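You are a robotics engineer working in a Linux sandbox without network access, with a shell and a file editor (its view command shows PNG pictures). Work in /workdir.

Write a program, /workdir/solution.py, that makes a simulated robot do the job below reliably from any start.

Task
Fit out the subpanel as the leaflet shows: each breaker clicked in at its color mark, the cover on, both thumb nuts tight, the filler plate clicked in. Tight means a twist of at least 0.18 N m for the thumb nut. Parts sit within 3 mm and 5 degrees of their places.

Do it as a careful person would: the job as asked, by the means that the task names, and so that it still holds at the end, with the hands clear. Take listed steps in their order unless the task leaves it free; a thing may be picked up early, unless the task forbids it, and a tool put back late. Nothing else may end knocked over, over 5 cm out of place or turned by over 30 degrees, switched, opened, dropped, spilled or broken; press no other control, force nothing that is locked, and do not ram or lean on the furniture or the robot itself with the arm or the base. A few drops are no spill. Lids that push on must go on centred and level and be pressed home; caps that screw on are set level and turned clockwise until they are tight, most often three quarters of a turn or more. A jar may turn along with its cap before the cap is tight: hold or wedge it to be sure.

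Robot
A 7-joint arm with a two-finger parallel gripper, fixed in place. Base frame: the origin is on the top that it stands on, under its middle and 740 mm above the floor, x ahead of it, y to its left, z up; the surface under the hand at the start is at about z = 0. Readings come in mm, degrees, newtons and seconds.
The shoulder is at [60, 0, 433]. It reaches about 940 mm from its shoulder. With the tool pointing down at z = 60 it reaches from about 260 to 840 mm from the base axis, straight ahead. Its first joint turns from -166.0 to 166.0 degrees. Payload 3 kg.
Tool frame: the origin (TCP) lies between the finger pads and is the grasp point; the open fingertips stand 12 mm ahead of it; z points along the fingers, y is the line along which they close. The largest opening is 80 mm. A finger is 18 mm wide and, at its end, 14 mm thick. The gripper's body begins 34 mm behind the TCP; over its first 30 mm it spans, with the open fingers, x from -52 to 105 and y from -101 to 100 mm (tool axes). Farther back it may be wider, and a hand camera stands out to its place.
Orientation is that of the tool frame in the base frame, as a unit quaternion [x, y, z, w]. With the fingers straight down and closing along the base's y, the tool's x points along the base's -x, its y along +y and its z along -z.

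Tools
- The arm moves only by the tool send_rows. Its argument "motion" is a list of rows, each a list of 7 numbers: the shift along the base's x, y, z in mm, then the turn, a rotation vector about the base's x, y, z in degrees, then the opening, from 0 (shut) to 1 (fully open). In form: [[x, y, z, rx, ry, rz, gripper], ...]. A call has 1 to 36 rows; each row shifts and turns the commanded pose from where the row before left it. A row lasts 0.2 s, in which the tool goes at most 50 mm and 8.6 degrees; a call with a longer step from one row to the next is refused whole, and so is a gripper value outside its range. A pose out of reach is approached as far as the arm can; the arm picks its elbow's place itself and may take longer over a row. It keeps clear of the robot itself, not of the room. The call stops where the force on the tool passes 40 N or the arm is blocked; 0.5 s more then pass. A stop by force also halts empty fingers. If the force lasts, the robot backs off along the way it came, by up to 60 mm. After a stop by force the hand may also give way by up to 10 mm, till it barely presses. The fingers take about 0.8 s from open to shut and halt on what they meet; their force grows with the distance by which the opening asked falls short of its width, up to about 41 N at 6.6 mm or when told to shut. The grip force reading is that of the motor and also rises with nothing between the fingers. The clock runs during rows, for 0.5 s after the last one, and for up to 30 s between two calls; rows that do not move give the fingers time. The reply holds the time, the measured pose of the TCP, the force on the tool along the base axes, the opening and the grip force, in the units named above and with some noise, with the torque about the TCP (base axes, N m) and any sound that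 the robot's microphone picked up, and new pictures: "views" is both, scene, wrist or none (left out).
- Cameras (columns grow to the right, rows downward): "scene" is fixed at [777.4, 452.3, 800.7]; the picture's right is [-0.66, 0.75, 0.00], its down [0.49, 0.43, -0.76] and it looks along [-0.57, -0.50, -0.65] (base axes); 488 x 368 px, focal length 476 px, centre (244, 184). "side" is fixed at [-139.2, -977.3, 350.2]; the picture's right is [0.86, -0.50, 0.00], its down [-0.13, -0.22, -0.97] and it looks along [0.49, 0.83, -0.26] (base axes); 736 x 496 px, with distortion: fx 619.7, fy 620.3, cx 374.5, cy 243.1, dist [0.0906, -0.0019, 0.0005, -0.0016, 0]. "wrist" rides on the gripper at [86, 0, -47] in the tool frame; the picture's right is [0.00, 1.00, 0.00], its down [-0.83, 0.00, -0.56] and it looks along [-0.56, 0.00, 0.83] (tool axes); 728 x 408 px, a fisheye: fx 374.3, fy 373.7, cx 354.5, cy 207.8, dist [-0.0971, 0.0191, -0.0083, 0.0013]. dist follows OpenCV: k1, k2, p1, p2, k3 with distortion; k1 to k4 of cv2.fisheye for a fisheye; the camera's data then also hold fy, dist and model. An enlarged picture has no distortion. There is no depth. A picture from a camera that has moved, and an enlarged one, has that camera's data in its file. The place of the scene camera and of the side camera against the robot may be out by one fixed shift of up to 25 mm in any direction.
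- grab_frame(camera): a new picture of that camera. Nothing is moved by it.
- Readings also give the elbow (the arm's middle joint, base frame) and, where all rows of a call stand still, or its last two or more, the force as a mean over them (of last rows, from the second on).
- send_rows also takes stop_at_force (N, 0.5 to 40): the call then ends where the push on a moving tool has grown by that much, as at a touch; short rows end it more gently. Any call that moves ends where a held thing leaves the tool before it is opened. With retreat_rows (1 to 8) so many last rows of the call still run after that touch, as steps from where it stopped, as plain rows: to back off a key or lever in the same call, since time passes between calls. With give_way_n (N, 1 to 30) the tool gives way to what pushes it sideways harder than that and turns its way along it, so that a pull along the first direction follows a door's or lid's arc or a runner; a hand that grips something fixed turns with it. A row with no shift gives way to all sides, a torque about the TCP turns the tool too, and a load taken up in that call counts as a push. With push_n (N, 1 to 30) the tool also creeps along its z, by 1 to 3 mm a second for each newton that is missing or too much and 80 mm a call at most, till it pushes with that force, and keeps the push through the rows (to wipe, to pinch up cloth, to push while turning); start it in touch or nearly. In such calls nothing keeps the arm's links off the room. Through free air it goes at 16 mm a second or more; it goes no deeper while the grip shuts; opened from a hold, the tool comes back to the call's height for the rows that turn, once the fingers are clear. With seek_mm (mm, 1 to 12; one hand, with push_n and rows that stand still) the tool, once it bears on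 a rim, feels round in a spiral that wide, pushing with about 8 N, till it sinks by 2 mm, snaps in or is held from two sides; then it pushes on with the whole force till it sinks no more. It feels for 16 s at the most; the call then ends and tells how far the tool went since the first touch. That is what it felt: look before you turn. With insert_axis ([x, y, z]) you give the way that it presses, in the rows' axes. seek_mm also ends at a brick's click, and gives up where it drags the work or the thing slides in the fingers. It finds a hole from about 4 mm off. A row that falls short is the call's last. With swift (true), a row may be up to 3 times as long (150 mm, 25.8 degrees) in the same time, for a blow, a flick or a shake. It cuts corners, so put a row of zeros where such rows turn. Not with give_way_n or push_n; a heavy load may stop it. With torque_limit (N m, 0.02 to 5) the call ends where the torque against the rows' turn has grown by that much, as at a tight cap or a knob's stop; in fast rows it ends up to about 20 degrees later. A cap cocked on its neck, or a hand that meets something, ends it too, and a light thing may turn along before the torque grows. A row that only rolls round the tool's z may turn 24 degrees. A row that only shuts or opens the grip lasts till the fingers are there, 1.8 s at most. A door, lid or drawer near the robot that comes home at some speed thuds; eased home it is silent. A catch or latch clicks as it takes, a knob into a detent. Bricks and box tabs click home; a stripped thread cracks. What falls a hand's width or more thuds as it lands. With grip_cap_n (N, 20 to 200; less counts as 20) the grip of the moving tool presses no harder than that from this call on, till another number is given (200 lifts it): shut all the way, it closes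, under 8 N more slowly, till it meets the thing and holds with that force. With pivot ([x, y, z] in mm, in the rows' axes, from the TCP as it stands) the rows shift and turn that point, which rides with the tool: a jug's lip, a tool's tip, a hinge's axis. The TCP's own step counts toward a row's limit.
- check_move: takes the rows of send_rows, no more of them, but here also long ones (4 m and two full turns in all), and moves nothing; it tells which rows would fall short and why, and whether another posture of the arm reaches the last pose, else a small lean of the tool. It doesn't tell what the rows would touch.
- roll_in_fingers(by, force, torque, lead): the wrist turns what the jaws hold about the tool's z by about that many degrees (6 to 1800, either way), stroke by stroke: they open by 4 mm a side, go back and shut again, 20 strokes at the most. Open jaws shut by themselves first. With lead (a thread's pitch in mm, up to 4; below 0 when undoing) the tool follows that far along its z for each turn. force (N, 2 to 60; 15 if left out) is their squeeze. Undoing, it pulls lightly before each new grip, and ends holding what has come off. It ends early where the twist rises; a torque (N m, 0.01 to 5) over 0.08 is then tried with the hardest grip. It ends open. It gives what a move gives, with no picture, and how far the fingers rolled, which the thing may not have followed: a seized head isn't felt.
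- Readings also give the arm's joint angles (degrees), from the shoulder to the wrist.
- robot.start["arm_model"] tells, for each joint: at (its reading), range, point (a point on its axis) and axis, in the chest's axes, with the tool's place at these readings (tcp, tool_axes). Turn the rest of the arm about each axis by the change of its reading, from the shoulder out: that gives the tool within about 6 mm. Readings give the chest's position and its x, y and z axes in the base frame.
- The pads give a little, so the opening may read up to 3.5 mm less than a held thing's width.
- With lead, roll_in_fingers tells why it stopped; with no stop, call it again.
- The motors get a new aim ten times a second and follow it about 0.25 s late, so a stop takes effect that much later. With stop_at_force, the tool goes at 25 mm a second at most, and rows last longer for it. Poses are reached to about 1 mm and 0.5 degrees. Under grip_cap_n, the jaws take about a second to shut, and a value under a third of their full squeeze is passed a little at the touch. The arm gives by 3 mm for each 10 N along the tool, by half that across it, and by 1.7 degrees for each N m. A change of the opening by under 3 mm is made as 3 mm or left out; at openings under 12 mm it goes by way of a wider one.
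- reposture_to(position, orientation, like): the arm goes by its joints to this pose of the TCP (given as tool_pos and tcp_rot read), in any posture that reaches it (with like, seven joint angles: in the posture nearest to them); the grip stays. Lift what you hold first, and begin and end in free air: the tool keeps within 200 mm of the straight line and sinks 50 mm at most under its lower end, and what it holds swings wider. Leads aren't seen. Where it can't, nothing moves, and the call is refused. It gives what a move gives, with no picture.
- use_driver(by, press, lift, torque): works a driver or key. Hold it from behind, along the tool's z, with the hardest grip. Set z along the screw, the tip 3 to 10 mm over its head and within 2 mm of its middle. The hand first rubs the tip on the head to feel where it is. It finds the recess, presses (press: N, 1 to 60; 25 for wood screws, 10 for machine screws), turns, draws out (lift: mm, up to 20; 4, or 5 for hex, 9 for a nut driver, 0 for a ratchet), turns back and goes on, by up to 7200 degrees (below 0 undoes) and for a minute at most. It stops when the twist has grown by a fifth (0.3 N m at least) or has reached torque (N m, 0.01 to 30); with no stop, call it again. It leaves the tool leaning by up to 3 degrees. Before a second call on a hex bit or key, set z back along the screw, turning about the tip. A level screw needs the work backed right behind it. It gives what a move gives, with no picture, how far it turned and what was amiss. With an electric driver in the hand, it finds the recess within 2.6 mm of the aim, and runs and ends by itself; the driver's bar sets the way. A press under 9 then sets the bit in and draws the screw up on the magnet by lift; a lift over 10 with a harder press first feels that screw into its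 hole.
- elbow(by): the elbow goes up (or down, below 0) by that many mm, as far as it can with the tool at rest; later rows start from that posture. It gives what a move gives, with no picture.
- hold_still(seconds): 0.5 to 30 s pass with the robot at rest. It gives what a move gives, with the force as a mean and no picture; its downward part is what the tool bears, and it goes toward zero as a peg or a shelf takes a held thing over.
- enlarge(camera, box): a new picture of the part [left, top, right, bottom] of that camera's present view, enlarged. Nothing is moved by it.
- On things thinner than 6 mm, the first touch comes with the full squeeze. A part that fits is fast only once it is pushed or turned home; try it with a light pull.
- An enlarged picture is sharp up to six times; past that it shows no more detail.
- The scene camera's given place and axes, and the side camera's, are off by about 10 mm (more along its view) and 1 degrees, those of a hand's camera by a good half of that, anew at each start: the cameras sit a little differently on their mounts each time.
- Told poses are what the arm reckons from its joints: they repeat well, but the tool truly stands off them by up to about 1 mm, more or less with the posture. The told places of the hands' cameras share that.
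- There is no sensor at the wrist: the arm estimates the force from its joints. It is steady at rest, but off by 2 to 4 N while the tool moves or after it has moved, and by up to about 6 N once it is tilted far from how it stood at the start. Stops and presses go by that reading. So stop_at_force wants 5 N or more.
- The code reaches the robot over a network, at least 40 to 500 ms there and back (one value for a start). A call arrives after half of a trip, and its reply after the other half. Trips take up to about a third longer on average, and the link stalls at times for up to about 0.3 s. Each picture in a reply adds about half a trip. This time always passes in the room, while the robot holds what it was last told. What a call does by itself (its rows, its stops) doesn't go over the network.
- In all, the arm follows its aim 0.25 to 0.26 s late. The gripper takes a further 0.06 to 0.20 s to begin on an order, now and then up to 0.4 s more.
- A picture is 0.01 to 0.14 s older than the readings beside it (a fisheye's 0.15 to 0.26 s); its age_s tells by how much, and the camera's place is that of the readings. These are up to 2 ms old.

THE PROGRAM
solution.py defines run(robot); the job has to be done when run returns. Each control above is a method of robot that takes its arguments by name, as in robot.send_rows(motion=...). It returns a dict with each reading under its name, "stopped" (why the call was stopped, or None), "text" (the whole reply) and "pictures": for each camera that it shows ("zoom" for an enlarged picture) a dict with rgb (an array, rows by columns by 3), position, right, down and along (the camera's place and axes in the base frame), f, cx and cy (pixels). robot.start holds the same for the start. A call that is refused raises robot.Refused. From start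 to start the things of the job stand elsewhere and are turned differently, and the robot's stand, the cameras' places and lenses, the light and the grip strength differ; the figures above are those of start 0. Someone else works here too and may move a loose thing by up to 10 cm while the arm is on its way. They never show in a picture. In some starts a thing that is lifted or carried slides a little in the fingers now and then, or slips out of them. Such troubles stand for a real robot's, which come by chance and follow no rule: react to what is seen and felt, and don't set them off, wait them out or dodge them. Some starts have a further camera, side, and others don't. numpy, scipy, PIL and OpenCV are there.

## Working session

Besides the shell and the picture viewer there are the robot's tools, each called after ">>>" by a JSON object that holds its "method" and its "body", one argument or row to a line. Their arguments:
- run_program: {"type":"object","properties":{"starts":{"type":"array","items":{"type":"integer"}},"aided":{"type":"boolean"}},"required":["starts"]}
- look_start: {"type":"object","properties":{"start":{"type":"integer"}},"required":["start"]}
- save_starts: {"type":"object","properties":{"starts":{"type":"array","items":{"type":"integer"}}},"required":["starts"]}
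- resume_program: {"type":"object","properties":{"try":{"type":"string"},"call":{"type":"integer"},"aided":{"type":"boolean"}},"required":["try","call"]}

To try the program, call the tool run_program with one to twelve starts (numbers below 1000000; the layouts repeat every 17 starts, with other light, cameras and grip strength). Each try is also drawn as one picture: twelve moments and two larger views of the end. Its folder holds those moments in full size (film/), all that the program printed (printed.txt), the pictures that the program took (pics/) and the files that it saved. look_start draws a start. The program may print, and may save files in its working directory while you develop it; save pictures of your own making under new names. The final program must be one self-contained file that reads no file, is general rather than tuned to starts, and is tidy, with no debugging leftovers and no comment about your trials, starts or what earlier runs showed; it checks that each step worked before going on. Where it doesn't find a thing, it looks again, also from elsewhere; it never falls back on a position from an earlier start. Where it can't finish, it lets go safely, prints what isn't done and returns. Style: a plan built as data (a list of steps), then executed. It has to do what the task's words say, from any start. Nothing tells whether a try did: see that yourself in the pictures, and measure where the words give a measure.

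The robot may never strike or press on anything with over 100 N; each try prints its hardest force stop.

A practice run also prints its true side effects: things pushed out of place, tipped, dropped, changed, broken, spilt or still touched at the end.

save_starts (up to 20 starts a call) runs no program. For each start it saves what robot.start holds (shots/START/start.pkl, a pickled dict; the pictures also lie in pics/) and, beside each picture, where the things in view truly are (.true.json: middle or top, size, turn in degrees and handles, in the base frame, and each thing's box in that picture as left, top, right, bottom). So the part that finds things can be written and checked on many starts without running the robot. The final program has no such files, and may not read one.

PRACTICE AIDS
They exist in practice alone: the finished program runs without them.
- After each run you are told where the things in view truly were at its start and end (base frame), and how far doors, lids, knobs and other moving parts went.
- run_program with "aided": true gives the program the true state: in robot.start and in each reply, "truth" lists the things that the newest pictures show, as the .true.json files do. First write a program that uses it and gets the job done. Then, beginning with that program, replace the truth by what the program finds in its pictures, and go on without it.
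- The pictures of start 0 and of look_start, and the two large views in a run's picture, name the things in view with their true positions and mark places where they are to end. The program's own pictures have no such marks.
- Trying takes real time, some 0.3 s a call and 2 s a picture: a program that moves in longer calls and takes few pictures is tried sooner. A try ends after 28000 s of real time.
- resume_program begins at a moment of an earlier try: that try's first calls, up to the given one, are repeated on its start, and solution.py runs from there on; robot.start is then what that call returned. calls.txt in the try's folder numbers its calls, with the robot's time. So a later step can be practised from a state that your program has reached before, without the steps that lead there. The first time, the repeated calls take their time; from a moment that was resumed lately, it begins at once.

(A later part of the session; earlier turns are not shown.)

```bash
cd /workdir; cat src/d_find.py
```

```text
# --------------------------------------------------------------------------
# Finding a shape in pictures: by its colours first, then by its edges
# --------------------------------------------------------------------------

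# How each paint looks against the bench: log brightness, log red over green and log green over blue,
# each with its spread. A paint that looks otherwise in deep shade or in a glint has a second line.
LOOKS = (
    ("bench", (-0.15, -0.02, -0.02), (0.50, 0.07, 0.08)),
    ("black", (-0.70, -0.20, -0.32), (0.55, 0.08, 0.08)),
    ("black", (-1.50, -0.05, -0.10), (0.40, 0.15, 0.18)),
    ("paper", (0.00, -0.19, -0.28), (0.60, 0.08, 0.10)),
    ("grey", (-0.10, -0.28, -0.42), (0.55, 0.09, 0.10)),
    ("sheet", (-0.10, -0.28, -0.42), (0.25, 0.09, 0.10)),
    ("white", (0.50, -0.20, -0.28), (0.35, 0.07, 0.07)),
    ("blue", (-0.20, -0.68, -0.85), (0.60, 0.25, 0.22)),
    ("blue", (0.20, -0.40, -0.62), (0.50, 0.09, 0.10)),
    ("red", (-0.60, 0.80, -0.20), (0.60, 0.30, 0.20)),
    ("red", (0.10, 0.25, -0.26), (0.50, 0.15, 0.08)),
    ("green", (0.10, -0.85, 0.25), (0.60, 0.30, 0.30)),
    ("green", (0.30, -0.48, -0.05), (0.50, 0.10, 0.12)),
    ("yellow", (0.30, -0.03, 1.10), (0.55, 0.12, 0.50)),
    ("brass", (-0.20, 0.05, 0.62), (0.65, 0.15, 0.30)),
    ("brass", (0.65, -0.25, 0.40), (0.35, 0.15, 0.35)),
    ("hole", (-2.10, 0.40, 0.30), (0.70, 0.50, 0.50)),
)
PAINTS = list(dict.fromkeys(paint for paint, _, _ in LOOKS))
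SHADES = np.array([next(mean for name, mean, _ in LOOKS if name == paint) for paint in PAINTS]) - LOOKS[0][1]
SHEEN = (-0.10, -0.36, -0.55), (0.60, 0.09, 0.12)  # black in the light of a window
# Paints that are no surprise where one of the others is due, be it by print or by shade.
LOOK_ALIKES = {"white": (*COLOURS, "grey", "sheet"), "black": ("grey",)}
WORTH = dict.fromkeys((*COLOURS, "hole"), 4)


@cache
def layers_of(shape):
    return np.array([PAINTS.index(paint) for paint in shape.paints])


def shown(shape, eye):
    """The area of each of the shape's spots that shows from eye, times its paint's worth."""
    area = np.maximum(0, (shape.normals * unit(eye - shape.spots)).sum(1))
    area[area > 0] *= ~rays_blocked(eye, shape.spots[area > 0], shape.boxes)
    return area * np.array([WORTH.get(paint, 1) for paint in PAINTS])[layers_of(shape)]


class Chart:
    """A picture laid on a level square, as evidence of each paint against the bench and the known things."""

    def __init__(self, view, centre, half, cell, floor=0.0, known=()):
        self.view, self.cell, self.floor = view, cell, floor
        ticks = np.arange(-half, half, cell)
        self.grid = np.stack(np.meshgrid(centre[0] + ticks, centre[1] + ticks, floor, indexing="ij"), -1)[:, :, 0]
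        pixels = view.project(self.grid)
        surface, behind = self.backdrop(known)
        self.heights = surface[..., 2]
        front = surface + 8 * unit(view.eye - surface) if known else self.grid
        self.seen = view.shows(pixels) & ~view.hides(front) & (behind != PAINTS.index("paper"))
        blur = 0.4 * cell * view.focal[0] / (view.eye[2] - floor)
        picture = cv2.GaussianBlur(view.rgb.astype(np.float32), (0, 0), max(blur, 0.5))
        level = np.log(cv2.remap(picture, pixels.astype(np.float32), None, cv2.INTER_LINEAR) + 4)
        cast = np.dstack([level[..., 1], level[..., 0] - level[..., 1], level[..., 1] - level[..., 2]]) - SHADES[behind]
        warmth = cast[..., 1] + cast[..., 2]
        if self.seen.any():
            cast -= np.median(cast[self.seen & (warmth >= np.median(warmth[self.seen]))], axis=0)
        plain = (self.seen & (np.abs(cast[..., 1:]).max(-1) < 0.12)).astype(float)
        cast[..., 0] -= self.blurred(cast[..., 0] * plain, 70) / (self.blurred(plain, 70) + 0.02)
        self.tones = np.float32(cast + SHADES[behind])
        odds = np.full((len(PAINTS), *warmth.shape), 0.02, np.float32)
        for paint, mean, spread in LOOKS:
            odds[PAINTS.index(paint)] += self.likeness(mean, spread)
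        due = np.array([cv2.dilate(np.uint8(behind == k), np.ones((3, 3))) for k in range(len(PAINTS))])
        for paint, others in LOOK_ALIKES.items():
            due[PAINTS.index(paint)] |= due[np.isin(PAINTS, others)].max(0)
        odds[PAINTS.index("black")] += due[PAINTS.index("black")] * self.likeness(*SHEEN)
        expected = (odds * due).max(0)
        self.evidence = self.seen * np.clip(np.log(odds / (expected ** 0.6 * odds.max(0) ** 0.4)) / 2, -1, 1)

    def likeness(self, mean, spread):
        return np.exp(-0.5 * (((self.tones - mean) / spread) ** 2).sum(-1))

    def backdrop(self, known):
        """For each cell, the point of the bench or of the known things that shows there, and its paint."""
        eye = self.view.eye
        way = np.full(self.grid.shape[:2], eye[2] / (eye[2] - self.floor))
        behind = np.zeros(way.shape, int)
        for thing in known:
            back = inv(thing.pose)
            rays = apply(back, eye), apply(back, self.grid)
            for paint, b in thing.shape.painted:
                entry = entries(*rays, b)
                behind[entry < way] = PAINTS.index(paint)
                way = np.minimum(way, entry)
        return eye + (self.grid - eye) * way[..., None], behind

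    def blurred(self, layer, millimetres):
        small = max(1, int(millimetres / self.cell / 4))
        coarse = cv2.resize(layer, None, fx=1 / small, fy=1 / small, interpolation=cv2.INTER_AREA)
        return cv2.resize(cv2.GaussianBlur(coarse, (0, 0), millimetres / self.cell / small), layer.shape[::-1])

    def cells(self, points):
        """Where points show on the chart, and how many cells they move per millimetre."""
        eye = self.view.eye
        gain = (eye[2] - self.floor) / np.maximum(eye[2] - points[..., 2:], 1)
        return (eye[:2] + (points[..., :2] - eye[:2]) * gain - self.grid[0, 0, :2]) / self.cell, gain / self.cell

    def read(self, layers, points):
        """The evidence of each layer's paint at each point, and whether no known thing lies before the point."""
        rows, columns = np.moveaxis(np.clip(self.cells(points)[0] + 0.5, 0, len(self.grid) - 1).astype(int), -1, 0)
        bare = points[..., 2] > self.heights[rows, columns] - 3
        return self.evidence[layers, rows, columns] * bare, bare

    def match(self, shape, T, offsets):
        """The evidence, in square millimetres, for the shape at T moved by each offset; and the most there can be."""
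        weights = shown(shape, apply(inv(T), self.view.eye)) * (0.65 + 0.35 * unit(shape.normals) @ T[2, :3])
        facing = np.flatnonzero(weights)
        weights, layers = weights[facing], layers_of(shape)[facing]
        at, gain = self.cells(apply(T, shape.spots[facing]))
        size = len(self.grid)
        rows, columns = (np.clip(at[:, k] + 0.5 + np.outer(offsets[:, k], gain), 0, size - 1).astype(int) for k in (0, 1))
        return self.evidence.ravel()[(layers * size + rows) * size + columns] @ weights, weights.sum() + 1e-6

    def search(self, shape, poses, reach, step):
        """The best level shift of each pose within reach, as (evidence, share of the most, pose), best first."""
        ticks = np.arange(-(reach // step), reach // step + 1) * step
        offsets = np.stack(np.meshgrid(ticks, ticks), -1).reshape(-1, 2)
        offsets = offsets[np.hypot(*offsets.T) <= reach + step / 2]
        found = []
        for T in poses:
            scores, most = self.match(shape, T, offsets)
            found.append((scores.max(), scores.max() / most, shift(*offsets[scores.argmax()]) @ T))
        return sorted(found, key=lambda entry: -entry[0])


def edge_points(shape, spacing):
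    lengths = np.linalg.norm(shape.edges[:, 1] - shape.edges[:, 0], axis=1)
    counts = np.maximum(1, (lengths / spacing).astype(int))
    first, second = np.repeat(shape.edges, counts, axis=0).transpose(1, 0, 2)
    share = np.concatenate([(np.arange(n) + 0.5) / n for n in counts])[:, None]
    return first + share * (second - first), unit(second - first)


def edge_peaks(view, pixels, normals, scales, reach):
    """Across each point of an outline: how far off the picture's edges lie, in mm, and how clear they are."""
    ticks = np.linspace(-1.5 * reach, 1.5 * reach, 61)
    across = pixels[:, None] + normals[:, None] * (ticks * scales[:, None])[..., None]
    step, along = normals[:, None], (normals[:, ::-1] * [1, -1] * scales[:, None])[:, None]
    slope = sum(view.sample(across + k * along + step) - view.sample(across + k * along - step) for k in (-0.6, 0, 0.6))
    slope = np.linalg.norm(slope / 3, axis=-1) / np.sqrt(view.sample(across).mean(-1) / 100 + 0.1)
    before, middle, after = slope[:, :-2], slope[:, 1:-1], slope[:, 2:]
    peak = (middle > before) & (middle >= after)
    nudge = 0.5 * (before - after) / np.where(peak, before - 2 * middle + after, -np.inf)
    return ticks[1:-1] + nudge * (ticks[1] - ticks[0]), peak * middle ** 2 / (middle ** 2 + 25 ** 2)


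def refine(shape, views, T, spread, reaches, axes=np.eye(3)):
    """The pose near T that lays the shape's edges on those in the pictures, and the share of them that show.

    spread is the error to expect along and about the axes; reaches say how far to look, round by round."""
    points, directions = edge_points(shape, max(1.5, np.ptp(shape.bounds, axis=0).max() / 70))
    pivot = pose(apply(T, shape.middle), axes)
    numbers, prior = np.zeros(6), 1 / np.square(spread, dtype=float)

    def placed(x):
        return pivot @ twist(x) @ inv(pivot) @ T

    def measure(view, reach):
        now = placed(numbers)
        world = apply(now, points)
        clear = (view.shows(view.project(world), 8) & ((world - view.eye) @ view.camera[:3, 2] > 10)
                 & ~view.hides(world) & ~rays_blocked(apply(inv(now), view.eye), points, shape.boxes))
        if clear.sum() < 12:
            return None
        pixels, scales = view.project(world[clear]), 1 / view.grain(world[clear])
        normals = unit(view.project(apply(now, (points + 0.1 * directions)[clear])) - pixels)[:, ::-1] * [1, -1]
        slopes = np.stack([((view.project(apply(placed(numbers + 0.01 * row), points[clear])) - pixels) * normals).sum(1)
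                           for row in np.eye(6)], 1) / scales[:, None] / 0.01
        return slopes, *edge_peaks(view, pixels, normals, scales, reach)

    for reach in reaches:
        measured = list(filter(None, (measure(view, reach) for view in views)))
        if not measured:
            return T, 0.0
        slopes, offsets, clarity = map(np.concatenate, zip(*measured))
        change = np.zeros(6)
        for width in np.geomspace(0.6 * reach, 0.25 * reach, 8):
            pull = clarity * np.exp(-0.5 * ((offsets - (slopes @ change)[:, None]) / width) ** 2)
            total = pull.sum(1)
            wanted, trust = (pull * offsets).sum(1) / (total + 1e-9), total / (total + 0.3)
            weighed = slopes.T * trust / (0.25 + 0.4 * reach) ** 2
            change = np.linalg.solve(weighed @ slopes + np.diag(prior), weighed @ wanted - prior * numbers)
        numbers = numbers + change
    return placed(numbers), trust.mean()


def distinct(found, count, distance, angle):
    """The first entries, each ending in a pose, that differ from those before them."""
    kept = []
    for entry in found:
        if all((np.array(apart(entry[-1], other[-1])) > (distance, angle)).any() for other in kept):
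            kept.append(entry)
        if len(kept) == count:
            break
    return kept


def locate(shape, chart, poses, reach, lift=0.1):
    """Where the shape shows best, within reach of one of the poses: (evidence, its share, edge support, pose)."""
    step = max(3.0, np.ptp(shape.bounds, axis=0).max() / 14)
    results, leeway = [], 0.01 if shape.round else 7.5
    for _, _, T in distinct(chart.search(shape, poses, reach, step)[:60], 4, 2 * step, 25):
        middle = pose(apply(T, shape.middle))
        turned = [middle @ turn("z", angle) @ inv(middle) @ T for angle in np.linspace(-leeway, leeway, 7)]
        T = chart.search(shape, turned, step, step / 4)[0][2]
        finest = max(0.7, 0.6 * chart.view.grain(middle[:3, 3]))
        T, support = refine(shape, [chart.view], T, [step, step, lift, 0.1, 0.1, leeway / 2], np.geomspace(0.6 * step + 1, finest, 3))
        evidence, most = chart.match(shape, T, np.zeros((1, 2)))
        results.append((evidence[0], evidence[0] / most, support, T))
    return max(results, key=lambda result: result[0] * result[2])


def quadrangles(view):
    """The corners of the bright four-sided patches in a picture."""
    brightness = view.smooth.mean(-1)
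    for level in np.geomspace(25, 210, 14):
        for contour in cv2.findContours(np.uint8(brightness > level), cv2.RETR_LIST, cv2.CHAIN_APPROX_SIMPLE)[0]:
            hull = cv2.convexHull(contour)
            area = cv2.contourArea(hull)
            if len(hull) > 4 and area > 200 and -cv2.contourArea(contour, True) > 0.7 * area:
                quad = cv2.approxPolyN(hull, 4).reshape(-1, 2)
                if len(quad) == 4 and cv2.contourArea(quad) < 1.15 * area:
                    yield quad.astype(float)


def sticker_poses(shape, view):
    """The poses in which one of the shape's stickers would make a bright patch of an enlarged picture."""
    lens = np.c_[np.diag([*view.focal, 0])[:, :2], [*view.centre, 1]]
    for quad, sticker, first in product(quadrangles(view), shape.stickers, range(4)):
        _, turns, places, misses = cv2.solvePnPGeneric(sticker, np.roll(quad, first, 0), lens, None, flags=cv2.SOLVEPNP_IPPE)
        for spin, place, miss in zip(turns, places, misses):
            if miss < 0.02 * np.ptp(quad, axis=0).max():
                yield view.camera @ pose(place.ravel(), cv2.Rodrigues(spin)[0])


class Rummage:
    """Looks for a shape that may lie any way up, in charts of one place from several sides.

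    Random poses are drawn to where the shape's paints show, and the best are bettered in ever smaller steps."""

    def __init__(self, shape, charts):
        self.shape, self.charts = shape, charts
        self.chance = np.random.default_rng(0)
        self.tumble = 0.001 if shape.round else 1.0  # a round part comes to lie level
        self.sides = unit(self.chance.normal(size=(400, 3)))
        areas = np.array([shown(shape, shape.middle + 400 * side) for side in self.sides], np.float32)
        outer = areas.any(0)
        self.areas, self.layers, self.spots = areas[:, outer], layers_of(shape)[outer], shape.spots[outer] - shape.middle

    def rate(self, middles, turns, used):
        """The evidence of the spots used with the shape in each pose, less a fine for buried ones; and the most there can be."""
        points = np.float32(middles[:, None] + self.spots[used] @ turns.transpose(0, 2, 1))
        evidence, most, buried = 0, 1e-6, True
        for chart in self.charts:
            side = (np.einsum("ni,nij->nj", chart.view.eye - middles, turns) @ self.sides.T).argmax(1)
            areas, (signs, bare) = self.areas[:, used][side], chart.read(self.layers[used], points)
            evidence, most, buried = evidence + (signs * areas).sum(1), most + areas.sum(1), buried & ~bare
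        return evidence - 0.5 * buried @ self.areas[:, used].mean(0), most

    def draw(self, points, layer, count):
        """The best of many poses that put a spot of one paint on one of the points where that paint shows."""
        pull = np.maximum(0, np.mean([chart.read(layer, points)[0] for chart in self.charts], 0)) ** 6 + 1e-12
        turns = Rotation.from_rotvec(self.tumble * Rotation.random(6000, random_state=self.chance).as_rotvec()).as_matrix()
        if len(self.shape.rests) == 1:
            turns = turns[turns[:, 2, 2] > 0]
        anchors = np.einsum("nij,nj->ni", turns, self.chance.choice(self.spots[self.layers == layer], len(turns)))
        middles = self.chance.choice(points, len(turns), p=pull / pull.sum()) - anchors
        best = np.argsort(-self.rate(middles, turns, np.s_[::3])[0])[:count]
        return middles[best], turns[best]

    def better(self, middles, turns, spread, tries=24):
        steps = self.chance.normal(0, spread, (2, len(turns), tries, 3)) * np.linspace(0, 1, tries)[:, None]
        middles = (middles[:, None] + steps[0] * np.abs(self.spots).max() / 6).reshape(-1, 3)
        turns = Rotation.from_rotvec(0.3 * self.tumble * steps[1].reshape(-1, 3)).as_matrix() @ turns.repeat(tries, axis=0)
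        scores = self.rate(middles, turns, np.s_[::2])[0].reshape(-1, tries)
        order = np.argsort(-scores.max(1))[:len(scores) - 1]
        best = order * tries + scores[order].argmax(1)
        return middles[best], turns[best]

    def locate(self, region):
        """Where the shape shows best in a box: (evidence, its share, edge support, pose)."""
        shape, points = self.shape, self.chance.uniform(*region, (200000, 3))
        layers = np.unique(self.layers)
        middles, turns = map(np.concatenate, zip(*[self.draw(points, layer, 60 // len(layers)) for layer in layers]))
        for spread in np.geomspace(1, 0.08, 36):
            middles, turns = self.better(middles, turns, spread)
        results = []
        for T, in distinct([[pose(middle, R) @ pose(-shape.middle)] for middle, R in zip(middles, turns)], 10, 3, 10):
            T, support = refine(shape, [chart.view for chart in self.charts], T, [3] * 3 + [4 * self.tumble] * 3, (4, 2.5, 1.5, 1))
            evidence, most = self.rate(apply(T, [shape.middle]), T[None, :3, :3], np.s_[:])
            results.append((evidence[0], evidence[0] / most[0], support, T))
        return max(results, key=lambda result: result[0] * result[2])
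```

```bash
cd /workdir; cat src/g_look.py
```

```text
# --------------------------------------------------------------------------
# Looking the bench over
# --------------------------------------------------------------------------

PARTS = {"blue breaker": 2, "red breaker": 2, "green breaker": 1, "yellow breaker": 1, "thumb nut": 2, "filler plate": 1}
# The small parts are easily taken for a stain: they have to show more of their colours or of their edges.
PROOF = {"filler plate": (0.72, 0.25), "thumb nut": (0.3, 0.28)}
# Places for the camera: reach from the shoulder, height and outward pitch.
OVERLOOKS = ((360, 560, 0), (500, 600, 0), (560, 560, 15))


def blobs(chart):
    """Points where something small stands out from the bench, the clearest first."""
    layer = dict(zip(PAINTS, np.maximum(chart.evidence, 0)))
    bare = (chart.seen & (np.abs(chart.tones[..., 1:]).max(-1) < 0.14)).astype(np.float32)
    solid = np.max([layer[paint] for paint in ("black", "white", *COLOURS)], axis=0)
    found = []
    for strength, size in ((solid, 13), (np.maximum(layer["brass"], layer["yellow"]), 6)):
        score = chart.blurred(strength, size) - chart.blurred(strength, 4 * size)
        score *= np.minimum(1, 2.2 * chart.blurred(bare, 3.5 * size) / (chart.blurred(np.float32(chart.seen), 3.5 * size) + 0.01))
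        width = int(4 * size / chart.cell) | 1
        peaks = (score == cv2.dilate(score, np.ones((width, width)))) & (score > 0.13) & chart.seen
        found += zip(score[peaks], chart.grid[peaks])
    return [point for _, point in sorted(found, key=lambda entry: -entry[0])]


def shows_colour(thing, charts):
    """Whether a breaker's handle and mark, where they are in sight, show in its own colour."""
    shape, votes, count = thing.shape, Counter(), 0
    coloured = np.isin(shape.paints, COLOURS)
    if not coloured.any():
        return True
    for chart in charts:
        spots = apply(thing.pose, shape.spots[coloured & (shown(shape, apply(inv(thing.pose), chart.view.eye)) > 0)])
        for paint in COLOURS:
            signs, bare = chart.read(PAINTS.index(paint), spots)
            votes[paint] += (signs > 0.3).sum()
        count += bare.sum()
    own = votes.pop(shape.paints[coloured][0])
    return own > max(0.15 * count, *votes.values())


def identify(view, point):
    """The part that stands near the point, if any."""
    chart, found = Chart(view, point, 110, 1.5), []
    for kind in PARTS:
        shape = SHAPES[kind]
        poses = [flat(*point[:2], yaw) @ rest for rest in shape.rests for yaw in ([0] if shape.round else range(0, 360, 15))]
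        evidence, share, support, T = locate(shape, chart, poses, 18 if shape.round else 40)
        least_share, least_support = PROOF.get(kind, (0.3, 0.2))
        if share > least_share and support > least_support and share * support > 0.1:
            found.append((evidence * support, Thing(kind, T)))
    found.sort(key=lambda entry: -entry[0])
    return next((thing for score, thing in found if score > 0.65 * found[0][0] and shows_colour(thing, [chart])), None)


def align(mount, panel, sightings):
    """The camera's mount and the panel's pose that agree best with sightings (view, model points, pixels)."""
    def solution(x):
        return twist(x[:6]), flat(*panel[:2, 3], yaw_of(panel)) @ flat(*x[6:])

    def misfit(x):
        camera, T = solution(x)
        misses = [(view.pixels(apply(inv(view.told @ camera) @ T, points)) - pixels) * 6 / math.sqrt(len(points))
                  for view, points, pixels in sightings]
        tamed = [miss.ravel() / (1 + (miss ** 2).sum() / 200) ** 0.4 for miss in misses]  # one sighting may be wrong
        return np.concatenate([*tamed, x / [6, 6, 6, 0.6, 0.6, 0.6, 30, 30, 5]])

    return solution(least_squares(misfit, np.r_[mount[:3, 3], rotvec(mount[:3, :3]), np.zeros(3)]).x)


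class Lookout:
    """Keeps the notes of the bench true to what the wrist camera sees."""

    def __init__(self, hand, bench):
        self.hand, self.bench = hand, bench

    @property
    def panel(self):
        return self.bench.all("panel")[0]

    def at_panel(self, point, margin):
        return (np.abs(apply(inv(self.panel.pose), point)[:2]) < self.panel.shape.bounds[1, :2] + margin).all()

    def look(self, points=None, without=None):
        return self.hand.look(self.bench.screens(without), points)

    def stand_at(self, ways):
        """Brings the tool to the start of the way that the arm can follow best, and gives that way."""
        room, options = self.bench.room(), []
        for way in ways:
            poses = fill_in(way)
            if hand_clearance(poses, PALM + fingers(0), room).min() > 20:
                options += [(awkwardness(path).max() + np.abs(path[0] - self.hand.joints).max() / 25, path, way)
                            for path in follow(postures(way[0], 8.0), poses) if joint_slack(path).min() > 2]
        options = (option for option in sorted(options, key=lambda option: option[0])
                   if arm_clearance(option[1], PALM, room).min() > 22)
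        return next((way for _, path, way in islice(options, 3) if self.hand.swing(path[0], room)), None)

    def overlooks(self, near, stride):
        """Pictures from above, stride degrees apart round the arm; those of the place near the point first."""
        self.hand.jaws(0)
        first = np.clip(bearing_of(near), -85, 85)
        bearings = [bearing for bearing in first + stride * np.arange(-10, 11) if abs(bearing) < 105]
        cameras = [flat(*SHOULDER[:2], bearing) @ shift(reach, 0, height) @ turn("y", -pitch) @ TOOL_DOWN @ turn("z", 90)
                   for (reach, height, pitch), bearing in product(OVERLOOKS, bearings)]
        for camera in sorted(cameras, key=lambda T: np.linalg.norm((apply(T, [0, -30, 580]) - near)[:2])):
            if self.stand_at([[camera @ inv(CAMERA_ON_TOOL)]]):
                yield self.look()

    def side_views(self, point, half):
        """Enlarged pictures from three sides of what lies within half of the point."""
        self.hand.jaws(FULL_GAP)
        for side in (180, 60, -60):
            cameras = [flat(*point[:2], bearing_of(point) + side + aside, point[2]) @ turn("y", 20)
                       @ shift(z=190 + half) @ TOOL_DOWN @ turn("z", roll)
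                       for aside, roll in product((0, 30, -30), range(0, 360, 45))]
            if self.stand_at([[camera @ inv(CAMERA_ON_TOOL)] for camera in cameras]):
                yield self.look(point + corners(box(-half, half, -half, half, 0, 0)) * 0.8)

    def find_large(self, kind, near, poses=None):
        """Finds the panel, the leaflet or the cover: near one of the poses, or else anywhere."""
        shape = SHAPES[kind]
        for view in self.overlooks(near, 38):
            chart = Chart(view, view.eye, 720, 4.0)
            anywhere = [flat(*view.eye[:2], yaw) for yaw in range(0, 360, 12)]
            _, share, support, T = locate(shape, chart, poses or anywhere, 170 if poses else 400, lift=5)
            if share > 0.4 and support > 0.25 and share * support > 0.15:
                thing = Thing(kind, T)
                self.bench.add(thing)
                return thing, view
        raise Trouble(f"the {kind} is nowhere to be seen")

    def missing(self, kinds):
        return [kind for kind in kinds if len(self.bench.all(kind)) < PARTS.get(kind, 1)]

    def strangers(self, view, near, radius, blanks):
        """Notes the parts near a point that the view shows and the notes do not; yields after each spot looked at."""
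        for point in blobs(Chart(view, view.eye, 620, 3.5, floor=12)):
            if (np.linalg.norm((point - SHOULDER)[:2]) < 930 and np.linalg.norm((point - near)[:2]) < radius
                    and np.linalg.norm((point - view.eye)[:2]) < 520 and self.bench.solids().point_gap(point) > 14
                    and sum(np.linalg.norm(point - blank) < 30 for blank in blanks) < 2):
                thing = identify(self.look(point + corners(box(-70, 70, -70, 70, 0, 0))), point)
                if not (thing and self.note(thing)):
                    blanks.append(point)
                yield point

    def find_parts(self, kinds, near, most_views=None):
        """Looks over the bench until none of the parts of these kinds is missing."""
        blanks = []
        for count, view in enumerate(islice(self.overlooks(near, 20), most_views)):
            if any(not self.missing(kinds) for _ in self.strangers(view, near, 340 + 25 * count, blanks)):
                return

    def glance(self, point):
        """Looks for a part that has been moved to about the point."""
        for view in islice(self.overlooks(point, 20), 1):
            list(self.strangers(view, point, 130, []))

    def note(self, found):
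        """Notes a part as newly found or, with all of its kind known, as moved; tells whether it is news."""
        if self.bench.solids().point_gap(found.middle) < 5:
            return False
        if not self.missing([found.kind]):
            others = [thing for thing in self.bench.all(found.kind)
                      if not thing.fitted and np.linalg.norm(thing.middle - found.middle) < 150]
            if not others:
                return False
            self.bench.things.remove(min(others, key=lambda thing: np.linalg.norm(thing.middle - found.middle)))
        self.bench.add(found)
        return True

    def rummage(self, kind, near):
        """Looks round a point, and again from closer by, for a thing that may lie any way up."""
        shape, point = SHAPES[kind], np.r_[near[:2], 50]
        size = np.ptp(shape.bounds, axis=0).max()
        for half, least_share in ((150 + 0.4 * size, 0.05), (50 + 0.5 * size, 0.11)):
            charts = [Chart(view, point, half + 40, half / 90, point[2], self.bench.things)
                      for view in self.side_views(point, half)]
            if len(charts) < 2:
                return
            _, share, support, T = Rummage(shape, charts).locate(point * [1, 1, 0] + box(-half, half, -half, half, 0, 150))
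            if share < least_share or support < 0.2:
                return
            point = apply(T, shape.middle)
        rest = shape.settled(T)
        resting = abs(apply(rest, shape.middle)[2] - point[2]) < 4.5 and apart(rest, T)[1] < (2 if size > 100 else 7)
        thing = Thing(kind, rest if resting else T, astray=not resting)
        if share > 0.25 or shows_colour(thing, charts):
            self.bench.add(thing)

    def find_flat(self, kind, near, most_views=None):
        if kind in PARTS:
            self.find_parts([kind], near, most_views)
        else:
            with suppress(Trouble):
                self.find_large(kind, near)

    def seek(self, kind, near, suspect=False):
        """Looks for a thing that has gone from near the point; suspect says that it may well not lie flat."""
        searches = [lambda: self.find_flat(kind, near, 3), lambda: self.rummage(kind, near)]
        if suspect or kind not in PARTS or self.at_panel(near, 80):
            searches.reverse()
        for search in (*searches, lambda: self.rummage(kind, self.panel.middle), lambda: self.find_flat(kind, near)):
            if self.missing([kind]):
                search()

    def views_round_panel(self, height, rolls):
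        """Pictures of the panel from one height, with the hand rolled by each of the angles."""
        middle = self.panel.pose[:2, 3]
        outward = unit(middle - SHOULDER[:2])
        spot = middle + outward * max(0, 345 - np.linalg.norm(middle - SHOULDER[:2]))
        across = np.array([-outward[1], outward[0]])
        way = self.stand_at([flat(*spot + across * side * roll / 135, bearing_of(spot) + start + roll, height) @ TOOL_DOWN
                             for roll in np.linspace(rolls[0], rolls[-1], 7)]
                            for side, start in product((80, -80), (0, 45, -45, 90, -90, 180)))
        if way is None:
            raise Trouble("the camera cannot be brought over the panel")
        stride = 6 // (len(rolls) - 1)
        for k in range(0, 7, stride):
            self.hand.go(*way[max(0, k - stride + 1):k + 1], rest=2)
            yield self.look()

    def sighting(self, view, doubt):
        """Points of the panel and where the view shows them, looked for within doubt of where they are expected."""
        shape, T = self.panel.shape, self.panel.pose
        view.camera = view.told @ self.hand.mount
        view.screens = [screen for screen in view.screens if screen[1] is not shape.boxes]
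        if doubt > 6:
            T = locate(shape, Chart(view, self.panel.middle, 400, 3.0), [T], doubt, lift=6)[3]
        T, _ = refine(shape, [view], T, [4, 4, 4, 1, 1, 1], (4, 2.5, 1.5, 1) if doubt > 2 else (1.5, 1))
        points = edge_points(shape, 12)[0]
        points = points[view.shows(view.project(apply(T, points))) & ~view.hides(apply(T, points))]
        return view, points, view.project(apply(T, points))

    def agreement(self, view):
        """The share of the panel's edges that the view shows just where they are expected."""
        view.camera = view.told @ self.hand.mount
        return refine(self.panel.shape, [view], self.panel.pose, [0.01] * 6, [1.0])[1]

    def calibrate(self, earlier):
        """Learns how the camera sits on the hand, from the earlier and further pictures of the panel."""
        hand, panel, rough, attempts = self.hand, self.panel, self.panel.pose, []
        for higher in (0, 25, 50):
            hand.mount, panel.pose = np.eye(4), rough
            views = [*earlier, *self.views_round_panel(400 + higher, (-90, 90))]
            sightings = [self.sighting(view, 25) for view in views]
            hand.mount, panel.pose = align(hand.mount, panel.pose, sightings)
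            for view in self.views_round_panel(205 + higher, (135, 45, -45, -135)):
                views.append(view)
                sightings.append(self.sighting(view, 4))
                hand.mount, panel.pose = align(hand.mount, panel.pose, sightings)
            for _ in range(2):
                hand.mount, panel.pose = align(hand.mount, panel.pose, [self.sighting(view, 1) for view in views])
            attempts.append((np.mean([self.agreement(view) for view in views[-6:]]), hand.mount, panel.pose))
            if attempts[-1][0] > 0.28:
                break
        agreement, hand.mount, panel.pose = max(attempts, key=lambda attempt: attempt[0])
        if agreement < 0.15:
            raise Trouble("the pictures of the panel do not agree")

    def survey(self):
        hand = self.hand
        hand.go(shift(z=max(0, UNSEEN_TOP + 60 - hand.aim[2, 3])) @ hand.aim)
        panel, view = self.find_large("panel", hand.aim[:3, 3] + [400, 0, 0])
        behind = [panel.pose @ flat(0, 265, yaw) @ SHAPES["leaflet"].rests[0] for yaw in (-4, 4)]
        leaflet, leaflet_view = self.find_large("leaflet", behind[0][:3, 3], behind)
        self.calibrate([view, leaflet_view])
        leaflet.pose = locate(leaflet.shape, Chart(leaflet_view, leaflet.middle, 600, 4.0), [leaflet.pose], 30, lift=2)[3]
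        self.find_large("cover", apply(panel.pose, [-250, 0, 0]))
        self.find_parts(PARTS, apply(panel.pose, [350, -40, 0]))
        self.bench.mark_ground()

    def confirm(self, thing):
        """Measures a thing anew from close by; tells whether it is still about where it was."""
        shape = thing.shape
        size = np.ptp(shape.bounds, axis=0).max()
        view = self.look(apply(thing.pose, corners(shape.bounds + [[-14], [14]])), without=thing)
        chart = Chart(view, thing.middle, size + 70, size / 110 + 0.5)
        found = locate(shape, chart, [thing.pose], 10)
        if "breaker" in thing.kind:
            end_for_end = locate(shape, chart, [shape.settled(found[3] @ turn("z", 180))], 10)
            found = end_for_end if end_for_end[0] * end_for_end[2] > 1.08 * found[0] * found[2] else found
        _, share, support, T = found
        if support < 0.22 or share < 0.2:
            return False
        thing.pose = T
        return True

    def hold_of(self, thing, hold):
        """How the fingers hold a thing that may have slid between them."""
        tool = self.hand.pose
        T = tool @ inv(hold)
        view = self.hand.look([], apply(T, corners(thing.shape.bounds + [[-8], [8]])))
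        T, support = refine(thing.shape, [view], T, [2, 0.4, 2, 0.7, 4, 0.7], (3, 1.6, 0.9, 0.6), tool[:3, :3])
        return inv(T) @ tool, support
```

```bash
cd /workdir; cat src/h_job.py
```

```text
# --------------------------------------------------------------------------
# The job
# --------------------------------------------------------------------------

@dataclass(eq=False)
class Fitting:
    """A step that fits one part; places are in the panel's frame. Steps of one stage may change places."""
    stage: int
    words: str
    kind: str
    places: list
    fasten: Callable

    def run(self, fitter):
        return fitter.fit(self)


@dataclass(eq=False)
class Pressing:
    """A step that sees to it that so many catches hold, as a part can jog its neighbour out of its catch.

    The fingertips press on each breaker either side of spot, which is in the breaker's frame."""
    stage: int
    words: str
    catches: int
    spot: tuple
    opening: float

    def run(self, fitter):
        return fitter.press_breakers(self)


# Small level shifts with which a part is offered again, in the panel's frame.
WIGGLES = ((0, 0), (0, 0), (1.1, 0), (-1.1, 0), (0, 1.1), (0, -1.1))
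NUT_START, NUT_TRAVEL = STUD_TOP - 3, 6.0
# The twist at which a nut counts as tight, well over what the job asks; and the last joint's stroke in turning it.
TIGHT = 0.28
STROKE = (-160.0, 70.0)


class Fitter:
    def __init__(self, robot):
        self.hand, self.bench = Hand(robot), Bench()
        self.lookout = Lookout(self.hand, self.bench)
        self.held = None  # the thing in the fingers
        self.hold = None  # the tool in its frame
        self.trail = []  # the way it has come
        self.last_seen = {}  # for each kind, where to look first for a thing that has gone
        self.retakes = 0  # how often in this step a thing was put back for its doubtful hold
        self.rounds = Counter()  # how often each step has been begun
        self.doubts = []

    # Taking a thing and putting it down

    def reach_for(self, thing, leg):
        """Brings the hand down to the leg's grip."""
        hand, G = self.hand, thing.pose @ leg.grip.hold
        near = G @ shift(z=-28)
        hand.go(perch_over(G))
        hand.creep(near)
        hand.settle()
        hand.creep(G if leg.grip.width else shift(z=4) @ G)

    def slide(self, thing, leg):
        hand = self.hand
        self.reach_for(thing, leg)
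        if hand.move(shift(z=-12) @ hand.aim, step=2, stop_at_force=6):
            raise Trouble("the fingertips found nothing to press on")
        hand.go(shift(z=-1.6) @ hand.aim, rest=1)
        step = leg.goal[:3, 3] - thing.pose[:3, 3]
        thing.pose = leg.goal
        hand.go(pose(step) @ hand.aim, step=5, stop_at_force=18)

    def take(self, thing, leg):
        hand = self.hand
        self.reach_for(thing, leg)
        hand.jaws(0)
        if not -4.5 < hand.gap - leg.grip.width < 2 or hand.gap < 1.5:
            hand.jaws(leg.grip.opening)
            raise Trouble("the fingers did not close on it")
        self.held, self.hold, self.trail = thing, leg.grip.hold, [hand.aim]

    def carry(self, way):
        hand = self.hand
        hand.go(way[0] if self.held.astray else shift(z=12) @ hand.aim, step=20, stop_at_force=16)
        self.trail += way
        hand.go(*way, step=30, rest=2)

    def forget(self, thing, near):
        self.bench.things.remove(thing)
        self.last_seen[thing.kind] = near * [1, 1, 0]

    def check_gap(self):
        if self.hand.gap < 1.5:
            thing, self.held = self.held, None
            self.forget(thing, self.hand.pose[:3, 3])
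            raise Trouble("it slipped out of the fingers")

    def check_hold(self, exact=True):
        """Follows a small slide in the fingers; after a larger one, a part that has to sit exactly is taken anew."""
        self.check_gap()
        hold, support = self.lookout.hold_of(self.held, self.hold)
        slid, turned = apart(inv(hold), inv(self.hold))
        if exact and not self.held.astray and self.retakes < 2 and (support < 0.3 or slid > 7 or turned > 5):
            self.retakes += 1
            raise Trouble("it has slid in the fingers")
        if support > 0.2 and (slid > 2 or turned > 2.5):
            self.hold = hold

    def lower(self, T, force=7.0, past=4.0):
        """Brings the tool straight down to T until it touches; gives the height over T at which it did."""
        hand = self.hand
        if hand.aim[2, 3] - T[2, 3] < 7 or hand.move(shift(z=6) @ T, step=20, stop_at_force=force):
            hand.move(shift(z=-past) @ T, step=2, stop_at_force=force)
        self.check_gap()
        return hand.pose[2, 3] - T[2, 3]

    def let_go(self, at):
        self.held.pose, self.held = at, None
        self.hand.jaws(min(max(self.hand.gap + 14, 24), FULL_GAP))

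    def set_down(self, goal):
        T = goal @ self.hold
        self.hand.go(pose([*T[:2, 3], self.hand.aim[2, 3]], T[:3, :3]))
        if self.lower(T, past=12 if self.held.astray else 4) > (25 if self.held.astray else 7):
            raise Trouble("it met something before it was down on the bench")
        rest = self.held.shape.settled(goal)
        self.held.astray = apart(rest, goal)[1] > 7
        self.let_go(goal if self.held.astray else rest)

    def back_off(self):
        hand = self.hand
        hand.settle()
        if hand.aim[2, 3] < UNSEEN_TOP:
            first = shift(z=12) @ hand.aim if hand.gap < 1.5 else hand.aim @ shift(z=-28)
            hand.move(first, perch_over(hand.aim), step=25)

    def put_back(self):
        """Takes the held thing back the way it came."""
        hand, way = self.hand, self.trail[1:]
        self.check_gap()
        if way:
            way = way[min(range(len(way)), key=lambda k: apart(way[k], hand.pose)[0])::-1]
            hand.move(shift(z=max(0, way[0][2, 3] - hand.aim[2, 3])) @ hand.aim, step=15)
            hand.move(*way, step=25)
        with suppress(Knock):
            self.lower(self.trail[0], past=10)
        self.let_go(self.held.pose)

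    def recover(self):
        """Frees the hand and draws it back."""
        if self.held:
            with suppress(Trouble):
                self.put_back()
        self.held = None
        self.back_off()

    # Fitting

    def over(self, place, height, wiggle=(0, 0)):
        """Brings the held thing exactly over its place, and gives the tool's pose there."""
        T = place @ shift(*wiggle) @ self.hold
        self.hand.move(shift(z=height) @ T, step=20, stop_at_force=8)
        self.hand.settle()
        self.hand.move(shift(z=height) @ T, stop_at_force=8)
        return T

    def feel_in(self, T, force, slack):
        """Presses the held thing down towards T, feeling round wherever it bears; tells whether it got there."""
        hand = self.hand
        height = hand.pose[2, 3] - T[2, 3]
        for _ in range(3):
            hand.move(rest=3, push_n=force, seek_mm=4)
            before, height = height, hand.pose[2, 3] - T[2, 3]
            self.check_gap()
            if height < slack or before - height < 2:
                break
        return height < slack

    def press(self, done):
        """Presses down on what lies just under the fingertips, harder each time, till done() holds."""
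        deep = shift(z=-22) @ self.hand.aim
        for force, step in ((22, 2), (30, 3), (38, 5)):
            self.hand.move(deep, step=step, stop_at_force=force)
            self.hand.settle()
            if done():
                return

    def press_home(self, T):
        """Lets go of a thing that sits in its place and presses on its shoulders; takes it again if it has not clicked."""
        hand, released = self.hand, self.hand.aim
        hand.jaws(max(hand.gap + 5.5, 13))
        if not hand.clicked:
            hand.move(shift(z=max(0, released[2, 3] - T[2, 3])) @ T)
        self.press(lambda: hand.clicked)
        if hand.clicked:
            return True
        hand.move(released, rest=1)
        hand.jaws(0)
        return False

    def click_in(self, place, clear):
        hand = self.hand
        for wiggle in WIGGLES:
            T = self.over(place, clear, wiggle)
            hand.sounds = ""
            if clear > 20:
                hand.move(shift(z=15) @ T, step=20, stop_at_force=8)
            if self.feel_in(T, 14, 5) and self.press_home(T):
                return
            hand.go(shift(z=clear) @ T, step=10, rest=2)
            self.check_hold()
        raise Trouble("it does not click in")

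    def fit_breaker(self, place, aside):
        if np.any(aside):
            self.hand.creep(pose(unit(aside) * 8 + 20 * UP) @ place @ self.hold)
        self.click_in(pose(unit(aside)) @ place, 16 if np.any(aside) else 80)

    def press_breakers(self, step):
        hand = self.hand
        tips = [thing.pose @ shift(*step.spot) for thing in self.bench.things if thing.fitted and "breaker" in thing.kind]
        tips.sort(key=lambda T: T[:3, 3] @ T[:3, 0])
        ways = [[shift(z=50 + FINGERTIP) @ T @ turn("z", yaw) @ TOOL_DOWN for T in tips] for yaw in (0, 180)]

        def all_hold():
            return hand.catches >= step.catches

        for _ in range(2):
            if all_hold():
                return True
            hand.jaws(step.opening)
            with suppress(Trouble):
                for above in self.lookout.stand_at(ways) or []:
                    hand.go(above)
                    hand.creep(shift(z=-45) @ above)
                    self.press(all_hold)
                    hand.go(above)
            self.back_off()
        if not all_hold():
            self.doubts.append(f"{step.words}: one was heard to pop out, and not to click in again")
        return True

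    def fit_filler(self, place, aside):
        self.click_in(place, 14)

    def put_over_studs(self, place, clear, slack):
        hand = self.hand
        for wiggle in WIGGLES:
            T = self.over(place, clear, wiggle)
            if self.lower(T) < slack or self.feel_in(T, 9, slack):
                return
            hand.go(shift(z=clear) @ hand.aim, step=10, rest=2)
            self.check_hold()
        raise Trouble("it does not go over the stud")

    def fit_cover(self, place, aside):
        self.put_over_studs(place, 16, 2.5)

    def fit_nut(self, place, aside):
        """Runs the nut down in brisk strokes; it is tight once it has withstood that twist and three slow ones."""
        hand, withstood = self.hand, 0
        self.put_over_studs(place, 7, 1.6)
        lowest = hand.aim[2, 3] - NUT_TRAVEL
        for _ in range(30):
            first = hand.joints[6]
            stroke, spin = (45, 3) if withstood else (max(STROKE[1] - first, 1), 20)
            withstood = 0 if hand.roll(stroke, spin, torque_limit=TIGHT) else withstood + 1
            if withstood == 4:
                hand.roll(30, 3)  # finger tight: as far as the pads can take it
                return
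            hand.jaws(36)
            hand.move(shift(z=max((first - hand.joints[6]) / 360, lowest - hand.aim[2, 3])) @ hand.aim)
            hand.roll(STROKE[0] - hand.joints[6], 20)
            hand.jaws(0)
            self.check_gap()
        if hand.move(shift(z=7) @ hand.aim, step=2, stop_at_force=6):
            raise Trouble("its thread does not take")
        self.doubts.append("tightening a thumb nut, which is on its thread but never withstood the twist")

    # A step from start to end

    def aside_of(self, step, place):
        """How far from its place a breaker comes down, to keep off those that are in."""
        offsets = [apply(inv(place), thing.middle)[0] for thing in self.bench.things if thing.fitted]
        return -14 * sum(np.sign(x) for x in offsets if abs(x) < 45) * place[:3, 0] * ("breaker" in step.kind)

    def choose(self, step, banned):
        """The next leg for the step, with a thing that is astray if that can be taken."""
        places = [self.lookout.panel.pose @ place for place in step.places]
        aside = self.aside_of(step, places[0])
        fallen = Solids(*[(thing.pose, thing.shape.boxes) for thing in self.bench.things
                          if thing.astray and thing.kind != step.kind])
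        if Solids((np.eye(4), SHAPES[step.kind].boxes)).gap(places[0][None], fallen)[0] < 0:
            return None
        planners = [Planner(self.bench, thing, places, aside, banned)
                    for thing in self.bench.all(step.kind) if not thing.fitted]
        for astray, stage in product((True, False), range(5 if self.rounds[step] > 1 else 4)):
            options = [(planner.thing, planner.leg(stage)) for planner in planners if planner.thing.astray == astray]
            if any(leg for _, leg in options):
                return *min((option for option in options if option[1]), key=lambda option: option[1].cost), aside
        return None

    def run_leg(self, step, thing, leg, aside):
        if not leg.grip.width:
            self.slide(thing, leg)
        else:
            self.take(thing, leg)
            self.carry(leg.way)
            self.check_hold(exact=leg.final)
            if leg.final:
                step.fasten(self, leg.goal, aside)
                thing.fitted, thing.astray = True, False
                if self.held:
                    self.let_go(leg.goal)
            else:
                self.set_down(leg.goal)
        self.back_off()

    def try_leg(self, step, thing, leg, aside):
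        """Runs the leg if a close look finds the thing as it was planned for; tells whether the arm could get there."""
        hand, planned = self.hand, thing.pose
        hand.jaws(leg.grip.opening)
        if not hand.swing(leg.posture, self.bench.room()):
            return False
        if not (thing.astray or self.lookout.confirm(thing)):
            self.forget(thing, thing.middle)
            raise Trouble("it is not where it was")
        if (np.array(apart(planned, thing.pose)) <= (5, 5)).all():
            if not hand.can_pass([*approach(thing.pose @ leg.grip.hold), *leg.way, leg.goal @ leg.grip.hold]):
                return False
            self.run_leg(step, thing, leg, aside)
        return True

    def look_for(self, kind, suspect):
        """Seeks what is missing of a kind, and anew what is astray or has given trouble time and again."""
        doubtful = [thing for thing in self.bench.all(kind) if thing.astray or thing is suspect]
        for thing in doubtful:
            self.forget(thing, thing.middle)
        self.lookout.seek(kind, self.last_seen.get(kind, self.hand.pose[:3, 3] * [1, 1, 0]), bool(doubtful))

    def fit(self, step):
        """Tells whether the step got done."""
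        banned, troubles, self.retakes = [], 0, 0
        thing, leg, spot, search = None, None, None, True
        for _ in range(30):
            try:
                if spot is not None and thing in self.bench.things and not self.lookout.at_panel(spot, 0):
                    self.lookout.glance(spot)
                if search:
                    self.look_for(step.kind, thing if troubles % 3 == 2 else None)
                spot, choice = None, self.choose(step, banned)
                if choice is None:
                    return False
                thing, leg, aside = choice
                before = thing.pose
                if not self.try_leg(step, thing, leg, aside):
                    banned.append(leg.posture)
                if thing.fitted:
                    return True
                search = thing.astray and thing.pose is not before
            except Trouble as trouble:
                print(f"{step.words}: {trouble}")
                spot, search, troubles = self.hand.pose[:3, 3] * [1, 1, 0], True, troubles + 1
                self.recover()
                if isinstance(trouble, Knock) and leg:
                    banned.append(leg.posture)
                    troubles += 3
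                if troubles >= 12:
                    break
        return bool(thing and thing.fitted)


def build_plan():
    plan, slot = [], 0
    for colour, poles in MARKS:
        plan.append(Fitting(0, f"the {colour} breaker at slot {slot + 1}", f"{colour} breaker",
                            [shift(slot_x(slot, poles), SLOT_Y, SEAT)], Fitter.fit_breaker))
        slot += poles
    plan.append(Pressing(1, "pressing the breakers home", len(MARKS), (0, 0, SHOULDER_TOP), 52.0))
    plan.append(Fitting(2, "the cover", "cover", [shift(z=RIM)], Fitter.fit_cover))
    plan += [Fitting(3, f"the {side} thumb nut", "thumb nut", [shift(*stud, NUT_START)], Fitter.fit_nut)
             for side, stud in zip(("left", "right"), STUDS)]
    plan.append(Fitting(4, "the filler plate", "filler plate",
                        [flat(slot_x(slot), SLOT_Y, yaw, FILLER_SEAT) for yaw in (0, 180)], Fitter.fit_filler))
    plan.append(Pressing(5, "the last check of the breakers", len(MARKS) + 1, (0, -8, NOSE_TOP), 22.0))
    return plan


def execute(fitter, plan):
    """Takes the steps off the plan as they get done; one that fails is tried again after the rest of its stage."""
    while plan:
        stage = [step for step in plan if step.stage == plan[0].stage]
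        step = min(stage, key=fitter.rounds.__getitem__)
        if fitter.rounds[step] == 3:
            return
        fitter.rounds[step] += 1
        if step.run(fitter):
            plan.remove(step)


def run(robot):
    fitter, plan = Fitter(robot), build_plan()
    try:
        fitter.lookout.survey()
        execute(fitter, plan)
    except Trouble as trouble:
        print(f"Giving up: {trouble}")
    with suppress(Trouble):
        fitter.recover()
    undone = [step.words for step in plan] + fitter.doubts
    print("Not done: " + "; ".join(undone) if undone else "The subpanel is fitted out.")
```

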